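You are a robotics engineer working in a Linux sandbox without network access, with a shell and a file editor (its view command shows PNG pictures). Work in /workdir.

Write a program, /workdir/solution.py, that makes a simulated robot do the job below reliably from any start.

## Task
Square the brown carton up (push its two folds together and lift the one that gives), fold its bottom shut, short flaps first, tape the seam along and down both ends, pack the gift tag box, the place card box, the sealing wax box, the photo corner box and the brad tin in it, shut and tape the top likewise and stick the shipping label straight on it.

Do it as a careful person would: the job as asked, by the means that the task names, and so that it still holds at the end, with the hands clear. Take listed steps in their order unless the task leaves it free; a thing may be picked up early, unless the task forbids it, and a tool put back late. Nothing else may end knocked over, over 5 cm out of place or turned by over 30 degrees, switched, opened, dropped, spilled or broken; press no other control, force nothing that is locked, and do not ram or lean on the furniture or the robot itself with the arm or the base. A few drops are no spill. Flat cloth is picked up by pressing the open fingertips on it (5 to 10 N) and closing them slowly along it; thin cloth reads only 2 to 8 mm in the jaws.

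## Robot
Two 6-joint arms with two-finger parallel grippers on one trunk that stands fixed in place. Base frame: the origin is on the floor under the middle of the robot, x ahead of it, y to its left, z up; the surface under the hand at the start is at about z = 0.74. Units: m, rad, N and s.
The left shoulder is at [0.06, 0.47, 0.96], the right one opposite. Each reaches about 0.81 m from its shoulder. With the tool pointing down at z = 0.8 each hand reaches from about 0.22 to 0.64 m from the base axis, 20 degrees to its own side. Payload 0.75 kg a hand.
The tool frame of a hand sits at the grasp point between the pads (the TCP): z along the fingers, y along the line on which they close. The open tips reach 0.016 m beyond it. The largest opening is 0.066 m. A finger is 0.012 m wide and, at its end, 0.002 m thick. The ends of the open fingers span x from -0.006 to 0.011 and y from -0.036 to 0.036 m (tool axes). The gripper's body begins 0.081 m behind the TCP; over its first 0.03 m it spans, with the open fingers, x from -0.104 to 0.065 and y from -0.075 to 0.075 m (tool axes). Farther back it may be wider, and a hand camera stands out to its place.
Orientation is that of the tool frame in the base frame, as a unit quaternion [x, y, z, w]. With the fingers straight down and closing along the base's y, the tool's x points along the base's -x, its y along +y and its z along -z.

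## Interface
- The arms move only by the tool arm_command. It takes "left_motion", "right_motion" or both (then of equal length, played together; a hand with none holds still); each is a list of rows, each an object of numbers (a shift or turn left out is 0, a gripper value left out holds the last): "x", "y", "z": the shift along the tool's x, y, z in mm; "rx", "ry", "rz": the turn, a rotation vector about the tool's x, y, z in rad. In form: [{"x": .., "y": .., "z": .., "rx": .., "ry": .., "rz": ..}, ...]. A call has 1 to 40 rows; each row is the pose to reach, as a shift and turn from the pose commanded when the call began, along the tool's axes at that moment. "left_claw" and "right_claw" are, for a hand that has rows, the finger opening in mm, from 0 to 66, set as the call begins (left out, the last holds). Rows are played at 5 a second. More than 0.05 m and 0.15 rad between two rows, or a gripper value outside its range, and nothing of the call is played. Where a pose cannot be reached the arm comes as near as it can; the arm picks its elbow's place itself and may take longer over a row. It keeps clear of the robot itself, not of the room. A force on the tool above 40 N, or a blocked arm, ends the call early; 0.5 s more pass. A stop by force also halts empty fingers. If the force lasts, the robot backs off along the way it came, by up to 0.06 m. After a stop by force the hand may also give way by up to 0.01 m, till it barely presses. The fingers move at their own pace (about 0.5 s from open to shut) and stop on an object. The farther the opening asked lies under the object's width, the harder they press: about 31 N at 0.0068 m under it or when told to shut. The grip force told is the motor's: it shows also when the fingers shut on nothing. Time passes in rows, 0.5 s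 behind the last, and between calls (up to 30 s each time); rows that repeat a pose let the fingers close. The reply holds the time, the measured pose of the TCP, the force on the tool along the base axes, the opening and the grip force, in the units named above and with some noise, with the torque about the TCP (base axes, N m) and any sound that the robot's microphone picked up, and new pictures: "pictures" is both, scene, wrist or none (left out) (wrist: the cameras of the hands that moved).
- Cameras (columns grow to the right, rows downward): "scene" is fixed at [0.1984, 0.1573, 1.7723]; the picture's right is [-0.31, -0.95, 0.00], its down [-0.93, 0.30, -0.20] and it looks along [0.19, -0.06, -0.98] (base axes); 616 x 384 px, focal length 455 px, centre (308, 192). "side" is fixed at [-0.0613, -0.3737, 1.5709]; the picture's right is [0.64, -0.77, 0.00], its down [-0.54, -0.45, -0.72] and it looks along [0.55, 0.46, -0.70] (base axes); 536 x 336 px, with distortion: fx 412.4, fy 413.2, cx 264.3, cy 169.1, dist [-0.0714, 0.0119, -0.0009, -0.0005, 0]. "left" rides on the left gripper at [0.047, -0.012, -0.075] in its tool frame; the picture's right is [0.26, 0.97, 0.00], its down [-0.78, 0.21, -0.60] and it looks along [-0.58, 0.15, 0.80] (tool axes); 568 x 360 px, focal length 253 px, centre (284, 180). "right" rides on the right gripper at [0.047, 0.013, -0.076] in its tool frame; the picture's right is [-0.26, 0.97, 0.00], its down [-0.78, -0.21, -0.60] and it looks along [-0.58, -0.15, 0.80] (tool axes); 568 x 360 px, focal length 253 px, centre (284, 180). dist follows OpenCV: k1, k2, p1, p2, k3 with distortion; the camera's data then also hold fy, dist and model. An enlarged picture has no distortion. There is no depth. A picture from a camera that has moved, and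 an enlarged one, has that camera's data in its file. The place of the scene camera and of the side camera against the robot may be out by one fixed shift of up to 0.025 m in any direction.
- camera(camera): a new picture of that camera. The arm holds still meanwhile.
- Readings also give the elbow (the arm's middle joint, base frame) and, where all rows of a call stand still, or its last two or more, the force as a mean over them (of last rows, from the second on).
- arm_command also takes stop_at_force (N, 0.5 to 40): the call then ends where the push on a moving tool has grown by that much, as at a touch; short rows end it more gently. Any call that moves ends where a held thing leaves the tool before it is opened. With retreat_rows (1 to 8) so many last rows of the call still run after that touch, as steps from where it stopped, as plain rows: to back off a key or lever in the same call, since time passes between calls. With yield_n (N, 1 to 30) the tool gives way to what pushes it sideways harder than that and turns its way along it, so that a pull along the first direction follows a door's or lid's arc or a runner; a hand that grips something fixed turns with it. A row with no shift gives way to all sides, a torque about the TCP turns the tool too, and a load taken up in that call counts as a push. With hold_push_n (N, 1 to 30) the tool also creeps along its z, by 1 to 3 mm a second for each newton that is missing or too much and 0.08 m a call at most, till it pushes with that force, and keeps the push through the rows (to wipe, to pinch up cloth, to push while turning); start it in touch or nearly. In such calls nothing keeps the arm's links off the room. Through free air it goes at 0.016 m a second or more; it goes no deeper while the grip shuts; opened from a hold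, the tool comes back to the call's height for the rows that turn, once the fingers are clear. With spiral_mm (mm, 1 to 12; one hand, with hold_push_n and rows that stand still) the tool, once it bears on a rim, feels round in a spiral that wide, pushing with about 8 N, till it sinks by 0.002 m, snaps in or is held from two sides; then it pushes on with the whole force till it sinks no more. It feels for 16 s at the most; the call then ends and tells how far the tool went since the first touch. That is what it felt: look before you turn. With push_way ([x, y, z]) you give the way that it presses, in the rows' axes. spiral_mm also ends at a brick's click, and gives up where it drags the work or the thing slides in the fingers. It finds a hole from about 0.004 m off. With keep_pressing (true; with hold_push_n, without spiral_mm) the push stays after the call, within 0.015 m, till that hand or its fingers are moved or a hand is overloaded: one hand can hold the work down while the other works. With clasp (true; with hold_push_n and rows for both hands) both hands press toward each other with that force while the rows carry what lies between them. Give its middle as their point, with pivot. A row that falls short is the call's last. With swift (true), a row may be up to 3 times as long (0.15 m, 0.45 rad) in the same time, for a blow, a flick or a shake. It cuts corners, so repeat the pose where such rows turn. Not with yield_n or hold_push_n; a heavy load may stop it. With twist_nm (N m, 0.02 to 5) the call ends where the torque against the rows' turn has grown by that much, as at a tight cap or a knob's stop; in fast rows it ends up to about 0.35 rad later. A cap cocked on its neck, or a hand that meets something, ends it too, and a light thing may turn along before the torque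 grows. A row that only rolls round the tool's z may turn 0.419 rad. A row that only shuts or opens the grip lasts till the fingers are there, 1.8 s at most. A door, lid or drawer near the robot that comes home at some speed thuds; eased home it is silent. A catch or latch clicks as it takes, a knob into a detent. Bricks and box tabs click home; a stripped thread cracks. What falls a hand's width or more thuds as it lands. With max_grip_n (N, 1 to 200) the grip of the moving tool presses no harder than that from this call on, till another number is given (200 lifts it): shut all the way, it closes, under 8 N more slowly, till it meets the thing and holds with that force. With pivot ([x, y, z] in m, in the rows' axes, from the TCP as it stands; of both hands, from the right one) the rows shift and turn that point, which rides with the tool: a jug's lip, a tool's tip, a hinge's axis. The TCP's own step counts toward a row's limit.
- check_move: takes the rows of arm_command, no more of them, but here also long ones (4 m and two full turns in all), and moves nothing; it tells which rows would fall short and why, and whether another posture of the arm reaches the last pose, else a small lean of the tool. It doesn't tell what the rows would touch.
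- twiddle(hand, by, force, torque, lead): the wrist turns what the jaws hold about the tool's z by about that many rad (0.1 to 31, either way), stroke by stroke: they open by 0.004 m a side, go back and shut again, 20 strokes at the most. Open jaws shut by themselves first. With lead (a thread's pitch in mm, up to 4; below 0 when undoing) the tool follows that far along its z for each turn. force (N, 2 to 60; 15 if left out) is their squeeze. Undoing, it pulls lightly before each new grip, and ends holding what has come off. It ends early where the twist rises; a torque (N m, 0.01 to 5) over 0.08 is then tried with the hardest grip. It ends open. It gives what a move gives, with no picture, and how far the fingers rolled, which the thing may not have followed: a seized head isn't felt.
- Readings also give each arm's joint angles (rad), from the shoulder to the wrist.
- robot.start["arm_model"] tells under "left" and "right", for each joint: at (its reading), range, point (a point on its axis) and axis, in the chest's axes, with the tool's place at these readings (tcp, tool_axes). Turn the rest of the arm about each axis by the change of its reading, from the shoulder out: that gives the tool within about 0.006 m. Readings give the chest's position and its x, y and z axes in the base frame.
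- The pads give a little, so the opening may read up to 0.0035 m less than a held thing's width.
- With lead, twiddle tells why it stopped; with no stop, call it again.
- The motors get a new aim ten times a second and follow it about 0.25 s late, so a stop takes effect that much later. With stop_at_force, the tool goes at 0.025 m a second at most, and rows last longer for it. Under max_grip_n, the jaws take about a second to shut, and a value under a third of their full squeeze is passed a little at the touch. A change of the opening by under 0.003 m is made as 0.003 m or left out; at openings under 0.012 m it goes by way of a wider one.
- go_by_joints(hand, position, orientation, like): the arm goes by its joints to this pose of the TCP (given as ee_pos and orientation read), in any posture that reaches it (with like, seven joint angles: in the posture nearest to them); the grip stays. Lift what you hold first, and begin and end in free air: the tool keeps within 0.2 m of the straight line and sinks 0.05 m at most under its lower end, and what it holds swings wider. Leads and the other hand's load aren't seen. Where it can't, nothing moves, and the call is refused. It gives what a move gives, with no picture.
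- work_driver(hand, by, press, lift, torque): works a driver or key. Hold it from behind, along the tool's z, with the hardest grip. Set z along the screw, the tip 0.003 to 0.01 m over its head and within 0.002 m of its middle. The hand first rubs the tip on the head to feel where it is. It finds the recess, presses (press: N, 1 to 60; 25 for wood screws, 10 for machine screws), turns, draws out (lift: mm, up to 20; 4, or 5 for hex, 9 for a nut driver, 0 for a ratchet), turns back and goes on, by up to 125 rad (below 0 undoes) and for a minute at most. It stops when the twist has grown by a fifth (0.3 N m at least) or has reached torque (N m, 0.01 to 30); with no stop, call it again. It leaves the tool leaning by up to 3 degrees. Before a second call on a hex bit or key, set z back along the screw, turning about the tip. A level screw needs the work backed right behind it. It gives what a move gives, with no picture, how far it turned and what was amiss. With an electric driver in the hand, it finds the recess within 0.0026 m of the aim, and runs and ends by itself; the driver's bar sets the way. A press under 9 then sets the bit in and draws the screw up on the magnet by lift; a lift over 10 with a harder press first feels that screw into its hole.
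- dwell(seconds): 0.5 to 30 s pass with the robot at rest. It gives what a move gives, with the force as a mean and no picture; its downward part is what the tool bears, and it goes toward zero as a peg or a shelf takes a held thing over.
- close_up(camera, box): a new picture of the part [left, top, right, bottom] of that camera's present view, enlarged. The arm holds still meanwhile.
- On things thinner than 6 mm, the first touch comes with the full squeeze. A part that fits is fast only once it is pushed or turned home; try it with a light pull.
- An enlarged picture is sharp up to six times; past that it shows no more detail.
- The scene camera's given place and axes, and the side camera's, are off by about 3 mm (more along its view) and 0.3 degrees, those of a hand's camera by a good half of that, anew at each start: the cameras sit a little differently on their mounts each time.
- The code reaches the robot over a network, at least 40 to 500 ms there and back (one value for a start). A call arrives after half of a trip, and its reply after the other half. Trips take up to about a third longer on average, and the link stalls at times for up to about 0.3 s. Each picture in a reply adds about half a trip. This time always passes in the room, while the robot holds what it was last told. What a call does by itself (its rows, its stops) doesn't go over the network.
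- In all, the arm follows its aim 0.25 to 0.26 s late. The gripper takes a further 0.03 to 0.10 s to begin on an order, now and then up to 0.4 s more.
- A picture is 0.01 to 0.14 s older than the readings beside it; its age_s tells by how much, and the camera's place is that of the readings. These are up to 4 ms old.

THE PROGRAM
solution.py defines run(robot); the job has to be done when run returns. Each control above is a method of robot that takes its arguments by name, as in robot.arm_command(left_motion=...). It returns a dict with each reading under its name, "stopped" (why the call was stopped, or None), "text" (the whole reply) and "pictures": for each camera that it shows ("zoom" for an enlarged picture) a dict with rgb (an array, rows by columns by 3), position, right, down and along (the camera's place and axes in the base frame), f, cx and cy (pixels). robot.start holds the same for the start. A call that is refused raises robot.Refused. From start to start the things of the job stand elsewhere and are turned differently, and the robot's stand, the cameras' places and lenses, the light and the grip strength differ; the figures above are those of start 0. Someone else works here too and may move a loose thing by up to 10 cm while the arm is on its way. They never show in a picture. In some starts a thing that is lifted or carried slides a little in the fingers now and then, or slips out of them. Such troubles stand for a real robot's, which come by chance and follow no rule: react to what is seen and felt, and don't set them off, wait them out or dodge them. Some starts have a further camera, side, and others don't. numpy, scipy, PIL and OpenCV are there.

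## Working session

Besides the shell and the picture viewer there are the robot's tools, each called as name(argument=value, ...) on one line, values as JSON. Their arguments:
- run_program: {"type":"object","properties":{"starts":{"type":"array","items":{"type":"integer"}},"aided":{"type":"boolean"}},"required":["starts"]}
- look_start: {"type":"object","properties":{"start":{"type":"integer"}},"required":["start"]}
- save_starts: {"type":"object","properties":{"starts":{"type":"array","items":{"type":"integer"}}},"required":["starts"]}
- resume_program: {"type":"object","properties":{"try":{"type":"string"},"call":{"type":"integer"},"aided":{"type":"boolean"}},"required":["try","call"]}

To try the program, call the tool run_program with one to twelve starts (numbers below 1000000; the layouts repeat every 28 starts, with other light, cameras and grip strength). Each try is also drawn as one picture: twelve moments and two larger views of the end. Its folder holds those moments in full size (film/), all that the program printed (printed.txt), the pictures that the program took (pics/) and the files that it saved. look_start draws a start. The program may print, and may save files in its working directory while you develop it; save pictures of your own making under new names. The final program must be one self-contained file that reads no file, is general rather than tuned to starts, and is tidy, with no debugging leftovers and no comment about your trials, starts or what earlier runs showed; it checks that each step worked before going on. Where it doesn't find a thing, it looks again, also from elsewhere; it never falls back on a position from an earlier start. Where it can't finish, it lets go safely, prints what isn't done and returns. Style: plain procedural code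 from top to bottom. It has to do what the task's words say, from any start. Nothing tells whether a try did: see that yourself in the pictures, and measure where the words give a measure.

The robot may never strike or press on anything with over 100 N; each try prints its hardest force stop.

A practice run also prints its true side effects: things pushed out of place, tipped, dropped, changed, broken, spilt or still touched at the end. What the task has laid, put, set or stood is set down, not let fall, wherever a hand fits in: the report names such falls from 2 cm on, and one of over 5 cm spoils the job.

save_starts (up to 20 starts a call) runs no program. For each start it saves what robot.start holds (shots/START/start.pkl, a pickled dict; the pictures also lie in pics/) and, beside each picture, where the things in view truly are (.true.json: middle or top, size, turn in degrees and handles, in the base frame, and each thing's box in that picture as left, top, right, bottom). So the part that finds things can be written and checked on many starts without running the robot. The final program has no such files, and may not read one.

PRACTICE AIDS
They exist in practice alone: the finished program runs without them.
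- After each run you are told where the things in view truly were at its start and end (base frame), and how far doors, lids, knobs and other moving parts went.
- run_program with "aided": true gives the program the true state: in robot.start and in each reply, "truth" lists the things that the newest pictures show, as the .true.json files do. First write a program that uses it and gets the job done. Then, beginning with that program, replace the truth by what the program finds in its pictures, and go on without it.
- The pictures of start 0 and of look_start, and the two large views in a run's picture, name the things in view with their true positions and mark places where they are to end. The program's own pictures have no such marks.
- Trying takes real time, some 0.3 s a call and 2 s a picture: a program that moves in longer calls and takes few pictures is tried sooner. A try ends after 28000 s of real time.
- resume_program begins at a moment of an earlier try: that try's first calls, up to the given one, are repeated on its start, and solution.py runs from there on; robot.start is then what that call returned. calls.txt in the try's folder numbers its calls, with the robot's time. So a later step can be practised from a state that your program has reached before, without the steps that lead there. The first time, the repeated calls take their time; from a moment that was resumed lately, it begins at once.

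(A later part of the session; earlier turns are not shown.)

```bash
cd /workdir && cat dev/steps.py; grep -n "def gun_" -A14 dev/lib.py
```

```text
from lib import *
def reyaw(c, th, c1, th1):
    def H(c, th, back=0.0, up=0.0):
        R = tool(th + 180, 45, 0)
        return shift(tip(c - 0.075 * azv(th - 90) + 0.075 * azv(th) + 0.04 * Z, R), -back * R[:, 2] + up * Z)
    swing(left=H(c, th, 0.03, 0.07), left_claw=40); go(left=H(c, th), step=0.015); settle('left'); claw(left=0, hold=3); rep('pinch', 'left')
    go(left=[H(c + (c1 - c) * t, th + (th1 - th) * t) for t in np.linspace(0, 1, 10)], step=0.01, turn=0.05); settle('left')
    claw(left=30); go(left=H(c1, th1, 0.03, 0.07), step=0.02)
def longflaps(c, th):
    n = azv(th - 90)
    def at(d, z, tilt=48): return {h: tip(c + s * n * d + Z * z, tool(th - 65 + 90 * (1 + s), tilt, 0)) for h, s in SIDE.items()}
    def both(b, r=0.058, t=0.004):
        b *= D2R
        return at(0.075 - r * np.sin(b) + t * np.cos(b), r * np.cos(b) + t * np.sin(b))
    swing(**at(0.12, 0.12), left_claw=0, right_claw=0)
    go(**at(0.10, 0.058)); pair(both, range(0, 96, 5), step=0.01)
    pair(both, range(90, 19, -10), step=0.02)
    go(**{h: shift(aim(h), Z * 0.05 + SIDE[h] * Y * 0.04) for h in SIDE})
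def pickgun(g, th, delta=4):
    u = -azv(g['yaw']); R = frame(-Z, u)
    W = pose(np.array(g['handles'][0]) - R @ [0.235, 0.033, 0], R)
    S['gun'] = gun_grip(delta, 0.18, 0.026); S['flip'] = True; K = inv(S['gun']); G = W @ K; p = G[:3, 3]
    swing(right=shift(G, Z * 0.08), right_claw=50); go(right=G, step=0.015); settle('right')
    claw(right=0, hold=4)
    def raised(gam, yaw=0, up=0):
        Rg = rot(Z, yaw * D2R) @ R @ rot(Y, gam * D2R)
        T = pose([0, 0, 0], Rg) @ K
        low = (Rg @ [-0.0125, 0, 0.029])[2]
        return pose(np.r_[p[:2], 0.739 + T[2, 3] - low + up], T[:3, :3])
    push('right', [0, 0, 3.0], [0, 0, 0], 'load')
    go(right=[raised(a) for a in range(0, 61, 5)], step=0.015)
    push('right', [0, 0, 4.2], S['gun'][:3, :3] @ [0.133, 0.045, 0] + S['gun'][:3, 3], 'load')
    go(right=[raised(60, -15, 0.07)] + [raised(60 + 30 * min(1, 1.5 * t), -15 + (th - 255 - g['yaw']) * t, 0.09) for t in np.linspace(0, 1, 12)]); snap(p + Z * 0.2, 0.25); print('turned', gun_in_hand(), S['q']['right'])

def hold(c, th, s, z): return tip(c + s * azv(th) + z * Z, tool(th + 180, 45, 0))
def taping_q(T): return ik('right', T, True)
def swap(to):
    q = ik('right', pose(np.array([0.06, -0.47, 1.21]) + 0.42 * azv(22) + 0.1998 * azv(48), frame(azv(48), -Z)))
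    q[3:] = 1.57, 0.45, -1.57
    for s in (1, -1) if to < 0 else (-1, 1): swing(right=q * [1, 1, 1, 1, s, 1])
def putgun(g, th):
    R = frame(-Z, -azv(g['yaw'])); W = pose(np.array(g['handles'][0]) - R @ [0.235, 0.033, 0], R)
    K = inv(S['gun']); p = (W @ K)[:3, 3]
    def raised(gam, yaw=0, up=0):
        Rg = rot(Z, yaw * D2R) @ R @ rot(Y, gam * D2R)
        T = pose([0, 0, 0], Rg) @ K
        low = (Rg @ [-0.0125, 0, 0.029])[2]
        return pose(np.r_[p[:2], 0.739 + T[2, 3] - low + up], T[:3, :3])
    way = [raised(60, -15, 0.07)] + [raised(60 + 30 * min(1, 1.5 * t), -15 + (th - 255 - g['yaw']) * t, 0.09) for t in np.linspace(0, 1, 12)]
    q = best_q('right', raised(0))
    for T in [raised(a) for a in range(0, 61, 5)] + way: q = solve('right', T, q)
    print('end q', q)
    swap(1); swing(right=q); go(right=way[::-1]); go(right=raised(60, 0, 0.003), step=0.015)
    push('right', [0, 0, 3.0], [0, 0, 0], 'load')
    go(right=[raised(a) for a in range(60, -1, -5)], step=0.015)
    push('right', [0, 0, 0], [0, 0, 0], 'load'); claw(right=50); go(right=shift(aim('right'), 0.09 * Z))
def twotip(c, th, c1, th1, z):
    def H(c, th, gap, up=0): return {h: tip(np.r_[c[:2], z + up] + s * (0.1135 + gap) * azv(th), tool(-90 * s + 0.4 * (th - 90), 45, 0)) for h, s in SIDE.items()}
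    swing(**H(c, th, 0.03, 0.1), left_claw=0, right_claw=0); go(**H(c, th, 0.02)); go(**H(c, th, -0.006), step=0.006)
    pair(H, [(c + (c1 - c) * t, th + (th1 - th) * t, -0.006) for t in np.linspace(0, 1, 12)], step=0.01); go(**H(c1, th1, 0.025), step=0.01); go(**H(c1, th1, 0.04, 0.1))
def flip(P, th, P1, th1, top):
    def H(P, th, t, gap=-0.008): return {h: clasp_pose(h, P, azv(th), rot(azv(th), t * D2R) @ azv(th - 90), 10, gap) for h in SIDE}
    swing(**H(P + 0.12 * Z, th, 0, 0.04), left_claw=46, right_claw=46); go(**H(P, th, 0, 0.02)); settle('left', 'right'); go(**H(P, th, 0), step=0.005)
    A, B = np.r_[P[:2], top], np.r_[P1[:2], top]
    pair(H, [(A, th, 0)] + [(A + (B - A) * t / 90, th + (th1 - th) * t / 90, t) for t in range(5, 91, 5)], step=0.015); snap(B, 0.22)
    go(**H(P1, th1, 90), step=0.008); go(**H(P1, th1, 90, 0.025), step=0.008); go(**H(P1 + 0.13 * Z, th1, 90, 0.05)); snap(B, 0.22)
def body_of(name): 
    t = things()[name]; return np.array(t['centre']), t['yaw'], t['size']
def packone(name, c, th, L, W, base, off, tilt, fall):
    p, yaw, size = body_of(name); az = (yaw + 90 + 90) % 180 - 90; h = size[2]; w = min(size[:2])
    a, n = azv(th), azv(th - 90); grip = h - 0.012
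    A = tip(np.r_[p[:2], 0.745 + grip] + off * azv(az), tool(az, tilt, 0))
    swing(left=shift(A, 0.08 * Z), left_claw=min(66, w * 1000 + 16)); go(left=A, step=0.015); settle('left'); claw(left=0, hold=3)
    B = lambda l, z: tip(np.r_[c[:2], z] + l * a + (W + off) * n, tool(th - 90, tilt, 0))
    go(left=shift(A, (0.94 - 0.745) * Z)); go(left=B(0, 0.945 + grip)); z = base + fall + grip
    go(left=[B(0, z + 0.03), B(L, z + 0.025), B(L, z)], step=0.015); settle('left'); snap(np.r_[c[:2], 0.85], 0.15); rep(name, 'left')
    claw(left=min(66, w * 1000 + 8)); go(left=[B(L, z + 0.02), B(0, z + 0.035), B(0, 0.96)], step=0.02)
164:def gun_pose(p, th, lean):
165-    "tool pose with the roller's centre at p, travelling toward azimuth th, the handle leaning forward by lean"
166-    R = frame(azv(th - 90), Z * np.cos(lean * D2R) + azv(th) * np.sin(lean * D2R))
167-    return pose(np.asarray(p) - R @ S.get('roller', ROLLER), R)
168-def gunrep(tag):
169-    t = things().get('blue tape gun'); T = true('right')
170-    if t: print(tag, 'gun centre in tool', np.round(T[:3, :3].T @ (np.array(t['centre']) - T[:3, 3]) * 1000, 1), 'handle', np.round(T[:3, :3].T @ (np.array(t['handles'][0]) - T[:3, 3]) * 1000, 1), 'F', force('right'), 'w', S['r']['right_width'], S['r']['right_grip_force'])
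171-    for n, t in things().items():
172-        if 'tape' in n and n != 'blue tape gun': print(n, {k: v for k, v in t.items() if k not in ('name', 'box')})
173:def gun_in_hand():
174-    t = things()['blue tape gun']; T = inv(true('right'))
175-    c, h = [T[:3, :3] @ np.array(p) + T[:3, 3] for p in (t['centre'], t['handles'][0])]
176-    u = unit((h - c) * [1, 0, 1]); R = np.c_[u, Y, np.cross(u, Y)]
177-    S['gun'] = pose(h - 0.235 * u - 0.033 * Y, R)
178-    return np.round(S['gun'][:3, 3] * 1000), round(np.degrees(np.arctan2(-u[2], u[0])), 1), np.round((c - h)[1] * 1000, 1)
179:def gun_pose(p, th, lean):
180-    return pose(p, frame(azv(th - 90), Z * np.cos(lean * D2R) + azv(th) * np.sin(lean * D2R))) @ inv(S['gun'])
181:def gun_in_hand():
182-    t = things()['blue tape gun']; T = inv(true('right'))
183-    c, h = [T[:3, :3] @ np.array(p) + T[:3, 3] for p in (t['centre'], t['handles'][0])]
184-    v = unit(h - c); psi = np.arcsin(v[1]) + np.arctan2(17, 94); pitch = np.arctan2(-v[2], v[0])
185-    if S.get('flip'): psi = -np.arcsin(v[1]) + np.arctan2(17, 94); pitch = np.arctan2(-v[2], -v[0])
186-    R = (rot(Z, np.pi) if S.get('flip') else np.eye(3)) @ rot(Y, pitch) @ rot(Z, psi)
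187-    S['gun'] = pose(h - R @ [0.235, 0.033, 0], R)
188-    return np.round(S['gun'][:3, 3] * 1000), round(float(np.degrees(pitch)), 1), round(float(np.degrees(psi)), 1)
189-STIFF = np.array([140, 160, 300, 30, 150, 20.])
190-def jac(h, q, p):
191-    f = lambda v: fk(h, v) @ np.r_[p, 1]
192-    return np.array([(f(q + 1e-5 * e) - f(q))[:3] / 1e-5 for e in np.eye(6)]).T
193-def command_for(h, q):
194-    S['play'][h] = np.clip(S['play'][h] + (q - S['q'][h]) / (0.25 * D2R), -1, 1); S['q'][h] = q
195-    g = 0.3058 * np.cos(1.3748 - q[1])
--
203:def gun_grip(delta=20, u=0.176, t=0.026):
204-    d = delta * D2R
205-    return inv(tip([u, 0.033, t], frame([-np.sin(d), 0, np.cos(d)], [-1, 0, 0])))
206-def roller(): return S['gun'][:3, 3]
207-def gunlook(tag, c, th, cam=None, half=0.12, update=False, cams=('side',)):
208-    snap(c if cam is None else cam, half, cams); old = S['gun']; g = gun_in_hand(); W = true('right') @ S['gun']; a = azv(th); n = azv(th - 90)
209-    print(tag, 'grip', g[1:], 'roller', np.round([(W[:3, 3] - c) @ v * 1000 for v in (a, n, Z)]), 'lean', round(np.degrees(np.arctan2(W[:3, 0] @ a, W[2, 0]))), 'skew', np.round(np.degrees([W[:3, 2] @ a, W[2, 2]])), 'w', round(S['r']['right_width']*1000,1), S['r']['right_grip_force'], carton()[0][:2], carton()[1])
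210-    if not update: S['gun'] = old
211-_play = play
212-def play(qs, hold=0, **opts):
213-    for k in range(3):
214-        r = _play(qs, hold, **opts)
215-        for h in qs: S['log'].append((h, joints(h), force(h), np.array(S['r'][h + '_ft_torque']), S['play'][h].copy(), S['q'][h].copy()))
216-        if not r['stopped'] or 'stop_at_force' in opts: break
217-        h0 = next(iter(qs)); i = int(np.argmin([sum(np.abs(v[i] - S['q'][h]).sum() for h, v in qs.items()) for i in range(len(qs[h0]))]))
```

```bash
cd /workdir && for r in 017 021 036 062 068 070 071 074 078 080 081 082 086 087; do echo "#### $r"; cat runs/${r}_start5/solution.py | grep -v "^import\|^from\|^sys" | cut -c1-260; done
```

```text
#### 017
def run(robot):
    restore(robot, '015_start5', 'down')
    c = [0.43, 0.05, 0.82]
    RL = tool(-90, 32, -90); RR = tool(90, 32, 90)
    snap(c, 0.2)
    cy = things()['brown carton']['centre']; y0 = cy[1] - 0.09; x = cy[0] - 0.035
    zl, zr = 0.741, 0.748
    go(left=tip([x, 0.21 + y0, 0.75], RL), right=tip([x, -0.18 + y0, 0.765], RR), step=0.008)
    go(left=tip([x, 0.21 + y0, zl], RL), right=tip([x, -0.18 + y0, zr], RR), step=0.005)
    go(left=tip([x, 0.2 + y0, zl], RL), right=tip([x, -0.172 + y0, zr], RR), step=0.005)
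    d = 0.015
    r = go(left=tip([x - 0.008, 0.2 + y0 - d, zl], RL), right=tip([x - 0.008, -0.172 + y0 + d, zr], RR), step=0.005)
    def C(a, r=0.15): return np.array([x, -0.02 + y0 - r * np.cos(a * D2R), 0.7435 + r * np.sin(a * D2R)])
    A = np.array([x, 0.2 + y0, zl])
    def both(a):
        d = np.interp(a, [2, 15, 30, 120], [0.015, 0.012, 0.005, 0.004]); u = unit(A - C(a))
        return tip(A - d * Y - 0.5 * d * X, RL), tip(C(a) - 0.002 * Y + d * Y - 0.5 * d * X - np.interp(a, [20, 60], [0, 0.006]) * Z, RR)
    def arc(a0, a1):
        w = [both(a) for a in np.arange(a0, a1 + 0.1, 2.5)]
        go(left=[v[0] for v in w], right=[v[1] for v in w], step=0.01); snap(c, 0.2); hinges(str(a1))
    arc(5, 30); arc(32.5, 60); rep('60'); mark('60'); arc(62.5, 90); rep('90')
    go(right=tip(C(90) - 0.012 * Z - 0.09 * Y - 0.03 * Z, RR), step=0.005); snap(c, 0.2); hinges('rel90')
    note(robot.dwell(seconds=5)); snap(c, 0.2); hinges('rel90 later')
    mark('sq')
    finish()
#### 021
def run(robot):
    restore(robot, '017_start5', '60')
    c = [0.43, 0.05, 0.82]
    RL = tool(-90, 32, -90); RR = tool(90, 32, 90)
    x = 0.415
    def yB(a): return np.interp(a, [60, 85], [0.0, -0.05])
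    def C(a, dz=0.006): return np.array([x, yB(a) - 0.15 * np.cos(a * D2R), 0.7435 + 0.15 * np.sin(a * D2R) - dz])
    def look(tag):
        snap(c, 0.2); d = things(); print(tag, d['brown carton']['centre'], d['brown carton']['yaw'], [t['now'] for n, t in d.items() if n.endswith('left wall') or n.endswith('right wall')][:1], np.round((true('right') - aim('right'))[:3, 3] * 1000), S['r']['c
    aa = range(65, 96, 5)
    go(left=[tip([x - 0.01, yB(a) + 0.218, 0.742], RL) for a in aa], right=[tip(C(a), RR) for a in aa], step=0.01); look('95')
    go(left=[tip([x, 0.195, 0.76], RL), tip([x, 0.25, 0.85], RL), tip([x, 0.4, 0.9], RL)], step=0.02); d = look('left away')
    mark('95')
    a0 = 100
    for top in (120, 135, 150, 165):
        go(right=[tip(C(a, np.interp(a, [100, 130], [0.006, 0])), tool(90, np.interp(a, [100, 150], [32, 45]), 90)) for a in range(a0, top + 1, 5)], step=0.01); d = look(f'at {top}')
        a0 = top + 5
        if top < 150: continue
        go(right=[tip(C(a, 0), tool(90, np.interp(a, [100, 150], [32, 45]), 90)) for a in range(top, 95, -5)] + [tip(C(95, -0.03), RR)], step=0.01); d = look(f'rel {top}')
        break
    mark('sq')
    finish()
#### 036
def run(robot):
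    restore(robot, '032_start5', 'stand')
    c = np.array([0.424, 0.022, 0.911]); cam = [0.43, 0.02, 0.92]
    def ends(y, z, w=0.066, th=90, c=c):
        a = azv(th); n = azv(th - 90)
        return {h: tip(c + s * a * (y + w / 2) + 0.02 * n + Z * z, tool(th - 90, 10, 0)) for h, s in SIDE.items()}
    swing(**ends(0.16, 0.10), left_claw=66, right_claw=66)
    go(**ends(0.135, 0.045)); snap(cam, 0.17); flaps('start')
    pair(ends, [(0.11 - 0.042 * np.sin(b * D2R) + 0.008 * np.cos(b * D2R), 0.042 * np.cos(b * D2R) + 0.004) for b in range(0, 131, 10)], step=0.008); snap(cam, 0.17); flaps('130')
    go(**ends(0.108 - 0.033, -0.025)); settle('left', 'right')
    claw(left=14, right=14); snap(cam, 0.17); flaps('14'); rep('')
    claw(left=8, right=8); snap(cam, 0.17); flaps('8'); rep('')
    claw(right=66); go(right=shift(aim('right'), Z * 0.12)); swing(right=pose([0.33, -0.3, 1.05], DOWN)); snap(cam, 0.17); flaps('rel')
    go(left=[ends(0.108 - 0.033, -0.024, th=t)['left'] for t in range(90, 136, 5)], step=0.01, turn=0.05); snap(cam, 0.2); flaps('yawed')
    claw(left=66); go(left=shift(aim('left'), Z * 0.12)); snap(cam, 0.2); flaps('rel')
    mark('yawed')
    c, th = carton(); c[2] = 0.913; n = azv(th - 90); print(c, th)
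    def both(b, r=0.058, t=0.004, tilt=48):
        b *= D2R
        return {h: tip(c + s * n * (0.075 - r * np.sin(b) + t * np.cos(b)) + Z * (r * np.cos(b) + t * np.sin(b)), tool(th - 60 + 90 * (1 + s), tilt, 0)) for h, s in SIDE.items()}
    swing(**{h: shift(T, Z * 0.07) for h, T in both(0, t=0.035).items()}, left_claw=0, right_claw=0)
    go(**both(0, t=0.035)); snap(cam, 0.2); flaps('start')
    pair(both, range(0, 46, 5), step=0.008); snap(cam, 0.2); flaps('45')
    pair(both, range(45, 91, 5), step=0.008); snap(cam, 0.2); flaps('90'); rep('')
    pair(both, range(90, 99, 4), step=0.008); snap(cam, 0.2); flaps('98'); rep('')
    pair(both, range(90, 19, -10), step=0.01); snap(cam, 0.2); flaps('rel')
    go(**{h: shift(aim(h), Z * 0.05 + SIDE[h] * Y * 0.04) for h in SIDE})
    swing(left=pose([0.35, 0.3, 1.05], DOWN), right=pose([0.33, -0.3, 1.0], DOWN))
    snap([0.45, -0.25, 0.77], 0.15)
    print(things().get('blue tape gun'))
    mark('long')
    finish()
#### 062
def run(robot):
    restore(robot, '036_start5', 'yawed'); sync()
    c, th = carton(); c[2] = 0.913
    reyaw(c, th, np.array([0.42, -0.005, 0.913]), 142); snap(c, 0.2); print('reyaw', c, th, carton()); flaps()
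    c, th = carton(); c[2] = 0.913
    longflaps(c, th)
    swing(left=pose([0.35, 0.3, 1.05], DOWN), right=pose([0.33, -0.3, 1.0], DOWN))
    snap([0.45, -0.1, 0.85], 0.3); g = things()['blue tape gun']; print('long', carton()); flaps()
    c, th = carton(); c[2] = 0.913
    mark('long')
    pickgun(g, th)
    mark('gun')
    finish()
#### 068
def run(robot):
    restore(robot, '036_start5', 'yawed'); sync()
    c, th = carton(); c[2] = 0.913
    reyaw(c, th, np.array([0.38, -0.035, 0.913]), 139); snap(c, 0.2); print('reyaw', c, th, carton())
    c, th = carton(); c[2] = 0.913
    longflaps(c, th)
    swing(left=pose([0.35, 0.3, 1.05], DOWN), right=pose([0.33, -0.3, 1.0], DOWN))
    snap([0.45, -0.1, 0.85], 0.3); g = things()['blue tape gun']; print('long', carton())
    mark('long')
    c, th = carton(); c[2] = 0.9135
    swing(left=hold(c, th, 0.04, 0.09), left_claw=66); go(left=hold(c, th, 0.04, 0.04)); push('left', [0, 0, -1]); go(left=hold(c, th, 0.04, 0.002), step=0.01); push('left', [0, 0, -10]); go(left=hold(c, th, 0.04, 0.002), hold=2)
    pickgun(g, th, 0)
    c, th = carton(); c[2] = 0.9135; a = azv(th); c -= 0.003 * a; cam = c - 0.12 * a - 0.02 * Z
    G = lambda s, z, lean: gun_pose(c + s * a + z * Z, th, lean)
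    swap(-1); print(joints('right'))
    swing(right=taping_q(G(-0.18, 0.02, -15))); print(S['q']['right']); L = -58
    go(right=G(-0.15, -0.03, L)); gunlook('near', c, th, cam, update=True); flaps()
    go(right=G(-0.145, -0.075, L)); go(right=G(-0.135, -0.062, L), step=0.005); gunlook('near', c, th, cam); print(S['lag']['right'], loads('right', S['q']['right']))
    mark('held')
    for i, f in enumerate((3, 4, 5, 5, 5, 5)):
        push('right', f * a, roller()); go(right=G(-0.126, -0.058 + 0.01 * i, L), step=0.004); gunlook(f, c, th, cam, 0.08)
    mark('wall')
    finish()
#### 070
def run(robot):
    restore(robot, '068_start5', 'wall')
    c, th = carton(); c[2] = 0.9135; a = azv(th); c -= 0.003 * a; cam = c - 0.10 * a - 0.01 * Z
    G = lambda s, z, lean: gun_pose(c + s * a + z * Z, th, lean)
    gunlook('start', c, th, cam)
    push('right', 4 * a, roller())
    for z in (0.01, 0.02, 0.03, 0.04):
        go(right=G(-0.126, z, -58), step=0.004); gunlook(z, c, th, cam, 0.09)
    push('right', 0 * a, roller()); go(right=G(-0.11, 0.035, -10), step=0.01); gunlook('air', c, th, cam, 0.09, update=True)
    go(right=G(-0.11, 0.0125, -10), step=0.005); gunlook('land', c, th, cam, 0.09)
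    push('right', -8 * Z, roller()); go(right=[G(-0.105, 0.0125, -10), G(-0.04, 0.0125, -10)], step=0.008); gunlook('top', c, th, cam, 0.12, update=True)
    push('left', 0 * Z); go(left=[hold(c, th, 0.04, 0.02), hold(c, th, 0.06, 0.1)]); swing(left=pose([0.35, 0.35, 1.05], DOWN)); gunlook('free', c, th, c, 0.17); flaps()
    go(right=G(0.1, 0.0125, -10), step=0.008); gunlook('end', c, th, c, 0.17, update=True); flaps()
    mark('end')
    finish()
#### 071
def run(robot):
    restore(robot, '068_start5', 'wall')
    c, th = carton(); c[2] = 0.9135; a = azv(th); c -= 0.003 * a; cam = c - 0.10 * a - 0.01 * Z
    G = lambda s, z, lean: gun_pose(c + s * a + z * Z, th, lean)
    push('right', 4 * a, roller())
    go(right=G(-0.126, 0.035, -58), step=0.005)
    push('right', 0 * a, roller()); go(right=G(-0.11, 0.035, 5), step=0.01); gunlook('air', c, th, cam, 0.09, update=True)
    go(right=G(-0.11, 0.0125, 5), step=0.005)
    push('right', -6 * Z, roller()); go(right=[G(-0.105, 0.0125, 5), G(-0.03, 0.0125, 5)], step=0.008); gunlook('top', c, th, cam, 0.12)
    push('left', 0 * Z); go(left=[hold(c, th, 0.04, 0.02), hold(c, th, 0.06, 0.1)]); swing(left=pose([0.35, 0.35, 1.05], DOWN))
    mark('free')
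    go(right=G(0.06, 0.0125, 10), step=0.008); gunlook('end', c, th, c, 0.17, update=True)
    mark('end')
    push('right', -2 * Z, roller()); go(right=G(0.10, 0.0125, 50), step=0.008); gunlook('lean', c, th, c + 0.1 * a, 0.12, cams=('side', 'scene'))
    push('right', 0 * Z, roller())
    for s, z in ((0.126, 0.0), (0.122, -0.015), (0.118, -0.03), (0.114, -0.05)):
        go(right=G(s, z, 58), step=0.004); gunlook((s, z), c, th, c + 0.1 * a, 0.12, cams=('side', 'scene'))
    mark('far')
    finish()
#### 074
def run(robot):
    restore(robot, '071_start5', 'end')
    c, th = carton(); c[2] = 0.9135; a = azv(th); n = azv(th - 90); c -= 0.003 * a; cam = c + 0.10 * a - 0.01 * Z
    G = lambda s, z, lean: gun_pose(c + s * a + z * Z, th, lean)
    push('right', -5 * Z, roller()); go(right=G(0.095, 0.0125, 20), step=0.008)
    H = lambda z: tip(c - 0.03 * a + 0.05 * n + z * Z, tool(-85, 45, 0))
    swing(left=shift(H(0.05), 0.04 * n), left_claw=0); go(left=H(0.02)); push('left', [0, 0, -1]); go(left=H(0.003), step=0.01); push('left', [0, 0, -12]); go(left=H(0.003), hold=2); rep('hold', 'left')
    gunlook('held', c, th, c, 0.2, cams=('side', 'scene'))
    mark('held2')
    go(right=G(0.112, 0.0125, 25), step=0.004)
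    push('right', 0 * Z, roller()); go(right=[G(0.13, 0.012, 35), G(0.133, -0.003, 58)], step=0.005); gunlook('round', c, th, cam, 0.08, cams=('scene',))
    go(right=G(0.126, -0.003, 62), step=0.003)
    for f, z in ((2, -0.004), (4, -0.01), (4.5, -0.03), (4.5, -0.055)):
        push('right', -f * a, roller()); go(right=G(0.126, z, 62), step=0.004); gunlook((f, z), c, th, cam, 0.08, cams=('scene',))
    mark('far')
    push('right', 0 * a, roller()); go(right=G(0.135, -0.055, 55), step=0.004)
    for s, z, l in ((0.14, -0.06, 40), (0.15, -0.065, 25), (0.17, -0.07, 10), (0.2, 0.0, 10), (0.15, 0.09, 10), (0.02, 0.09, 0)):
        go(right=G(s, z, l), step=0.008); gunlook((s, z, l), c, th, cam, 0.1, cams=('scene',))
    finish()
#### 078
def run(robot):
    restore(robot, '074_start5', 'held2')
    c, th = carton(); c[2] = 0.9135; a = azv(th); n = azv(th - 90); c -= 0.003 * a; cam = c + 0.11 * a - 0.02 * Z
    G = lambda s, z, lean: gun_pose(c + s * a + z * Z, th, lean)
    go(right=G(0.112, 0.0125, 25), step=0.004); L = 64
    push('right', 0 * Z, roller()); go(right=[G(0.13, 0.012, 35), G(0.133, 0.0, L), G(0.128, 0.0, L)], step=0.005)
    push('right', -3 * a, roller())
    go(right=[G(0.126, 0.0, L)] + [G(0.126 - 0.03 * t, -0.014 * t, L) for t in np.linspace(0.1, 1, 8)], step=0.01)
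    gunlook('down', c, th, cam, 0.08, cams=('scene',)); print(S['gun'][:3, 3], gun_in_hand())
    push('right', 0 * a, roller()); go(right=G(0.14, -0.045, 50), step=0.006)
    go(right=[G(*v) for v in ((0.15, -0.05, 25), (0.17, -0.05, 10), (0.2, 0.0, 10), (0.15, 0.09, 10), (0.02, 0.09, 0))], step=0.012)
    gunlook('end', c, th, cam, 0.06, cams=('scene',))
    finish()
#### 080
def run(robot):
    restore(robot, '076_start5', 'taped')
    c, th = carton(); c[2] = 0.9135
    push('left', 0 * Z); go(left=[shift(aim('left'), [0, 0, 0.02]), shift(aim('left'), [0, 0.05, 0.08])], step=0.015); swing(left=pose([0.35, 0.3, 1.05], DOWN))
    putgun({'yaw': 0, 'handles': [[0.352, -0.282, 0.769]]}, th); snap([0.45, -0.15, 0.8], 0.25); print(things().get('blue tape gun'))
    mark('back')
    twotip(c, th, np.array([0.39, 0.03, 0.9135]), 95, 0.88); snap(c, 0.22); c, th = carton(); print(c, th)
    mark('turned')
    flip(np.r_[c[:2], 0.864] - 0.03 * azv(th - 90), th, np.array([0.45, 0.04, 0.8165 + 0.03]), 90, 0.915); hinges()
    mark('f2')
    finish()
#### 081
def run(robot):
    restore(robot, '080_start5', 'f2')
    flip(np.array([0.461 - 0.033, 0.041, 0.851]), 91, np.array([0.46, 0.09, 0.824]), 90, 0.90); hinges()
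    swing(right=pose([0.3, -0.35, 1.05], DOWN), left=pose([0.3, 0.55, 1.05], DOWN)); snap([0.45, 0.2, 0.8], 0.25, cams=('scene',))
    for n, t in things().items():
        if 'flap' not in n and 'wall' not in n: print(n, t['centre'] if 'centre' in t else t.get('top'), t.get('yaw'), t.get('size'))
    mark('up')
    finish()
#### 082
def run(robot):
    restore(robot, '081_start5', 'up')
    c, th = np.array([0.4345, 0.089, 0.835]), 89; T0 = things()
    import steps
    steps.body_of = lambda n: (np.array(T0[n]['centre']), T0[n]['yaw'], T0[n]['size'])
    def tell(): 
        d = things(); print({n.split()[0]: (np.round((np.array(t['centre']) - [c[0], c[1], 0]) * 1000).tolist(), t['yaw'], t['tilt']) for n, t in d.items() if n.endswith(('box', 'tin')) and t['centre'][1] < 0.22}, d['brown carton']['centre'], d['brown carton']
    for name, L, W, base, off, tilt, fall in (('place card box', -0.031, 0.010, 0.748, 0.027, 18, 0.012), ('gift tag box', 0.030, 0.012, 0.748, 0.025, 18, 0.012), ('sealing wax box', 0, 0.003, 0.776, 0.028, 10, 0.006),
                                              ('photo corner box', 0, -0.022, 0.80, 0.02, 0, 0.005), ('brad tin', 0, 0.035, 0.80, 0.0, 0, 0.005)):
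        packone(name, c, th, L, W, base, off, tilt, fall); swing(left=pose([0.33, 0.45, 1.0], DOWN)); snap(c, 0.13, cams=('scene',)); tell()
    mark('packed')
    def ends(y, z, w=0.066):
        a = azv(th); n = azv(th - 90)
        return {h: tip(c + s * a * (y + w / 2) + 0.02 * n + Z * z, tool(th - 90, 10, 0)) for h, s in SIDE.items()}
    swing(**ends(0.16, 0.11), left_claw=66, right_claw=66)
    go(**ends(0.135, 0.045))
    pair(ends, [(0.11 - 0.042 * np.sin(b * D2R) + 0.008 * np.cos(b * D2R), 0.042 * np.cos(b * D2R) + 0.004) for b in range(0, 131, 10)], step=0.008)
    go(**ends(0.108 - 0.033, -0.025)); settle('left', 'right')
    claw(left=14, right=14); claw(left=8, right=8); snap(c, 0.17); flaps('8', 'top')
    claw(left=66, right=66); go(**ends(0.108 - 0.033, 0.11)); swing(right=pose([0.3, -0.35, 1.05], DOWN), left=pose([0.33, 0.45, 1.0], DOWN)); snap(c, 0.13, cams=('scene',)); flaps('rel', 'top'); tell()
    mark('creased')
    finish()
#### 086
def run(robot):
    restore(robot, '080_start5', 'back')
    cc, th = np.array([0.3942, -0.0243, 0.9135]), 139
    c = np.array([0.414, -0.425, 0.815]); d = 0
    def G(c, d, tilt=70, roll=0, up=0, back=0): return tip(c - 0.048 * azv(d) + 0.022 * azv(d - 90) + up * Z - back * azv(d + 65), tool(d + 65, tilt, -90 + roll))
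    def look(tag, c, half=0.10):
        snap(c, half, cams=('side',)); t = things().get('shipping label'); print(tag, t and {k: v for k, v in t.items() if k not in ('name', 'box', 'size')}, carton()[0][:2], carton()[1])
    swing(right=G(c, d, up=0.1, back=0.05), right_claw=20); print(S['q']['right'])
    go(right=G(c, d, back=0.04), step=0.02); go(right=G(c, d), step=0.008); settle('right')
    claw(right=0, hold=3); go(right=[G(c, d, up=0.02), G(c + 0.02 * azv(d), d, up=0.06), G(c + 0.02 * azv(d), d, up=0.2)], step=0.01)
    d1 = th - 180; c1 = cc + 0.015 * azv(d1 - 90)
    swing(right=G(c1, d1, 65, 0, 0.1)); look('over', c1 + 0.05 * Z); print(S['q']['right'])
    go(right=G(c1, d1, 65, -25, 0.08)); look('roll', c1 + 0.05 * Z)
    mark('over')
    go(right=G(c1, d1, 65, -20, 0.045), step=0.008); look('45', c1)
    go(right=G(c1, d1, 65, -10, 0.025), step=0.005); look('25', c1)
    go(right=G(c1, d1, 65, 0, 0.008), step=0.005); look('8', c1)
    mark('laid')
    H = lambda z: tip(c1 + 0.025 * azv(d1) + 0.015 * azv(d1 + 90) + z * Z, tool(-75, 40, 0))
    swing(left=shift(H(0.06), [0, 0.04, 0]), left_claw=0); go(left=H(0.02)); push('left', [0, 0, -1]); go(left=H(0.003), step=0.01); push('left', [0, 0, -8]); go(left=H(0.003), hold=2); look('pressed', c1)
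    claw(right=12); look('open', c1)
    go(right=G(c1, d1, 65, 0, 0.012, 0.05), step=0.005); look('out', c1)
    mark('out')
    finish()
#### 087
def run(robot):
    restore(robot, '086_start5', 'out')
    cc, th = np.array([0.3942, -0.025, 0.9135]), 138; c1 = np.array([0.385, -0.027, 0.9135]); a = azv(th); n = azv(th - 90)
    def look(tag, c, half=0.10):
        snap(c, half, cams=('side',)); t = things().get('shipping label'); print(tag, t and {k: v for k, v in t.items() if k not in ('name', 'box', 'size')}, carton()[0][:2], carton()[1])
    push('left', [0, 0, 0]); go(left=shift(aim('left'), 0.04 * Z), right=shift(aim('right'), 0.05 * Z)); go(left=shift(aim('left'), [-0.05, 0.12, 0])); look('free', c1)
    H = lambda z: tip(cc + 0.085 * a + 0.045 * n + z * Z, tool(-70, 45, 0))
    go(left=H(0.03)); push('left', [0, 0, -1]); go(left=H(0.003), step=0.01); push('left', [0, 0, -10]); go(left=H(0.003), hold=2)
    W = lambda l, w, z: tip(c1 + l * a + w * n + z * Z, tool(75, 35, 90))
    swing(right=W(0, 0.03, 0.04), right_claw=0); print(S['q']['right']); go(right=W(0, 0.03, 0.003), step=0.01); push('right', [0, 0, -5])
    way = [W(0, 0.03, 0.002)]
    for i, w in enumerate((0.03, 0.015, 0, -0.015, -0.03)): way += [W(-0.05 * (-1) ** i, w, 0.002), W(0.05 * (-1) ** i, w, 0.002)]
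    go(right=way[:5], step=0.015); look('half', c1); rep('', 'right'); go(right=way[5:], step=0.015); rep('', 'right')
    push('right', [0, 0, 0]); push('left', [0, 0, 0]); go(left=shift(aim('left'), 0.05 * Z), right=shift(aim('right'), 0.05 * Z)); go(left=shift(aim('left'), [0, 0.1, 0.05]), right=shift(aim('right'), [0, -0.15, 0.05])); look('done', c1)
    snap(c1, 0.08, cams=('scene',))
    finish()
```

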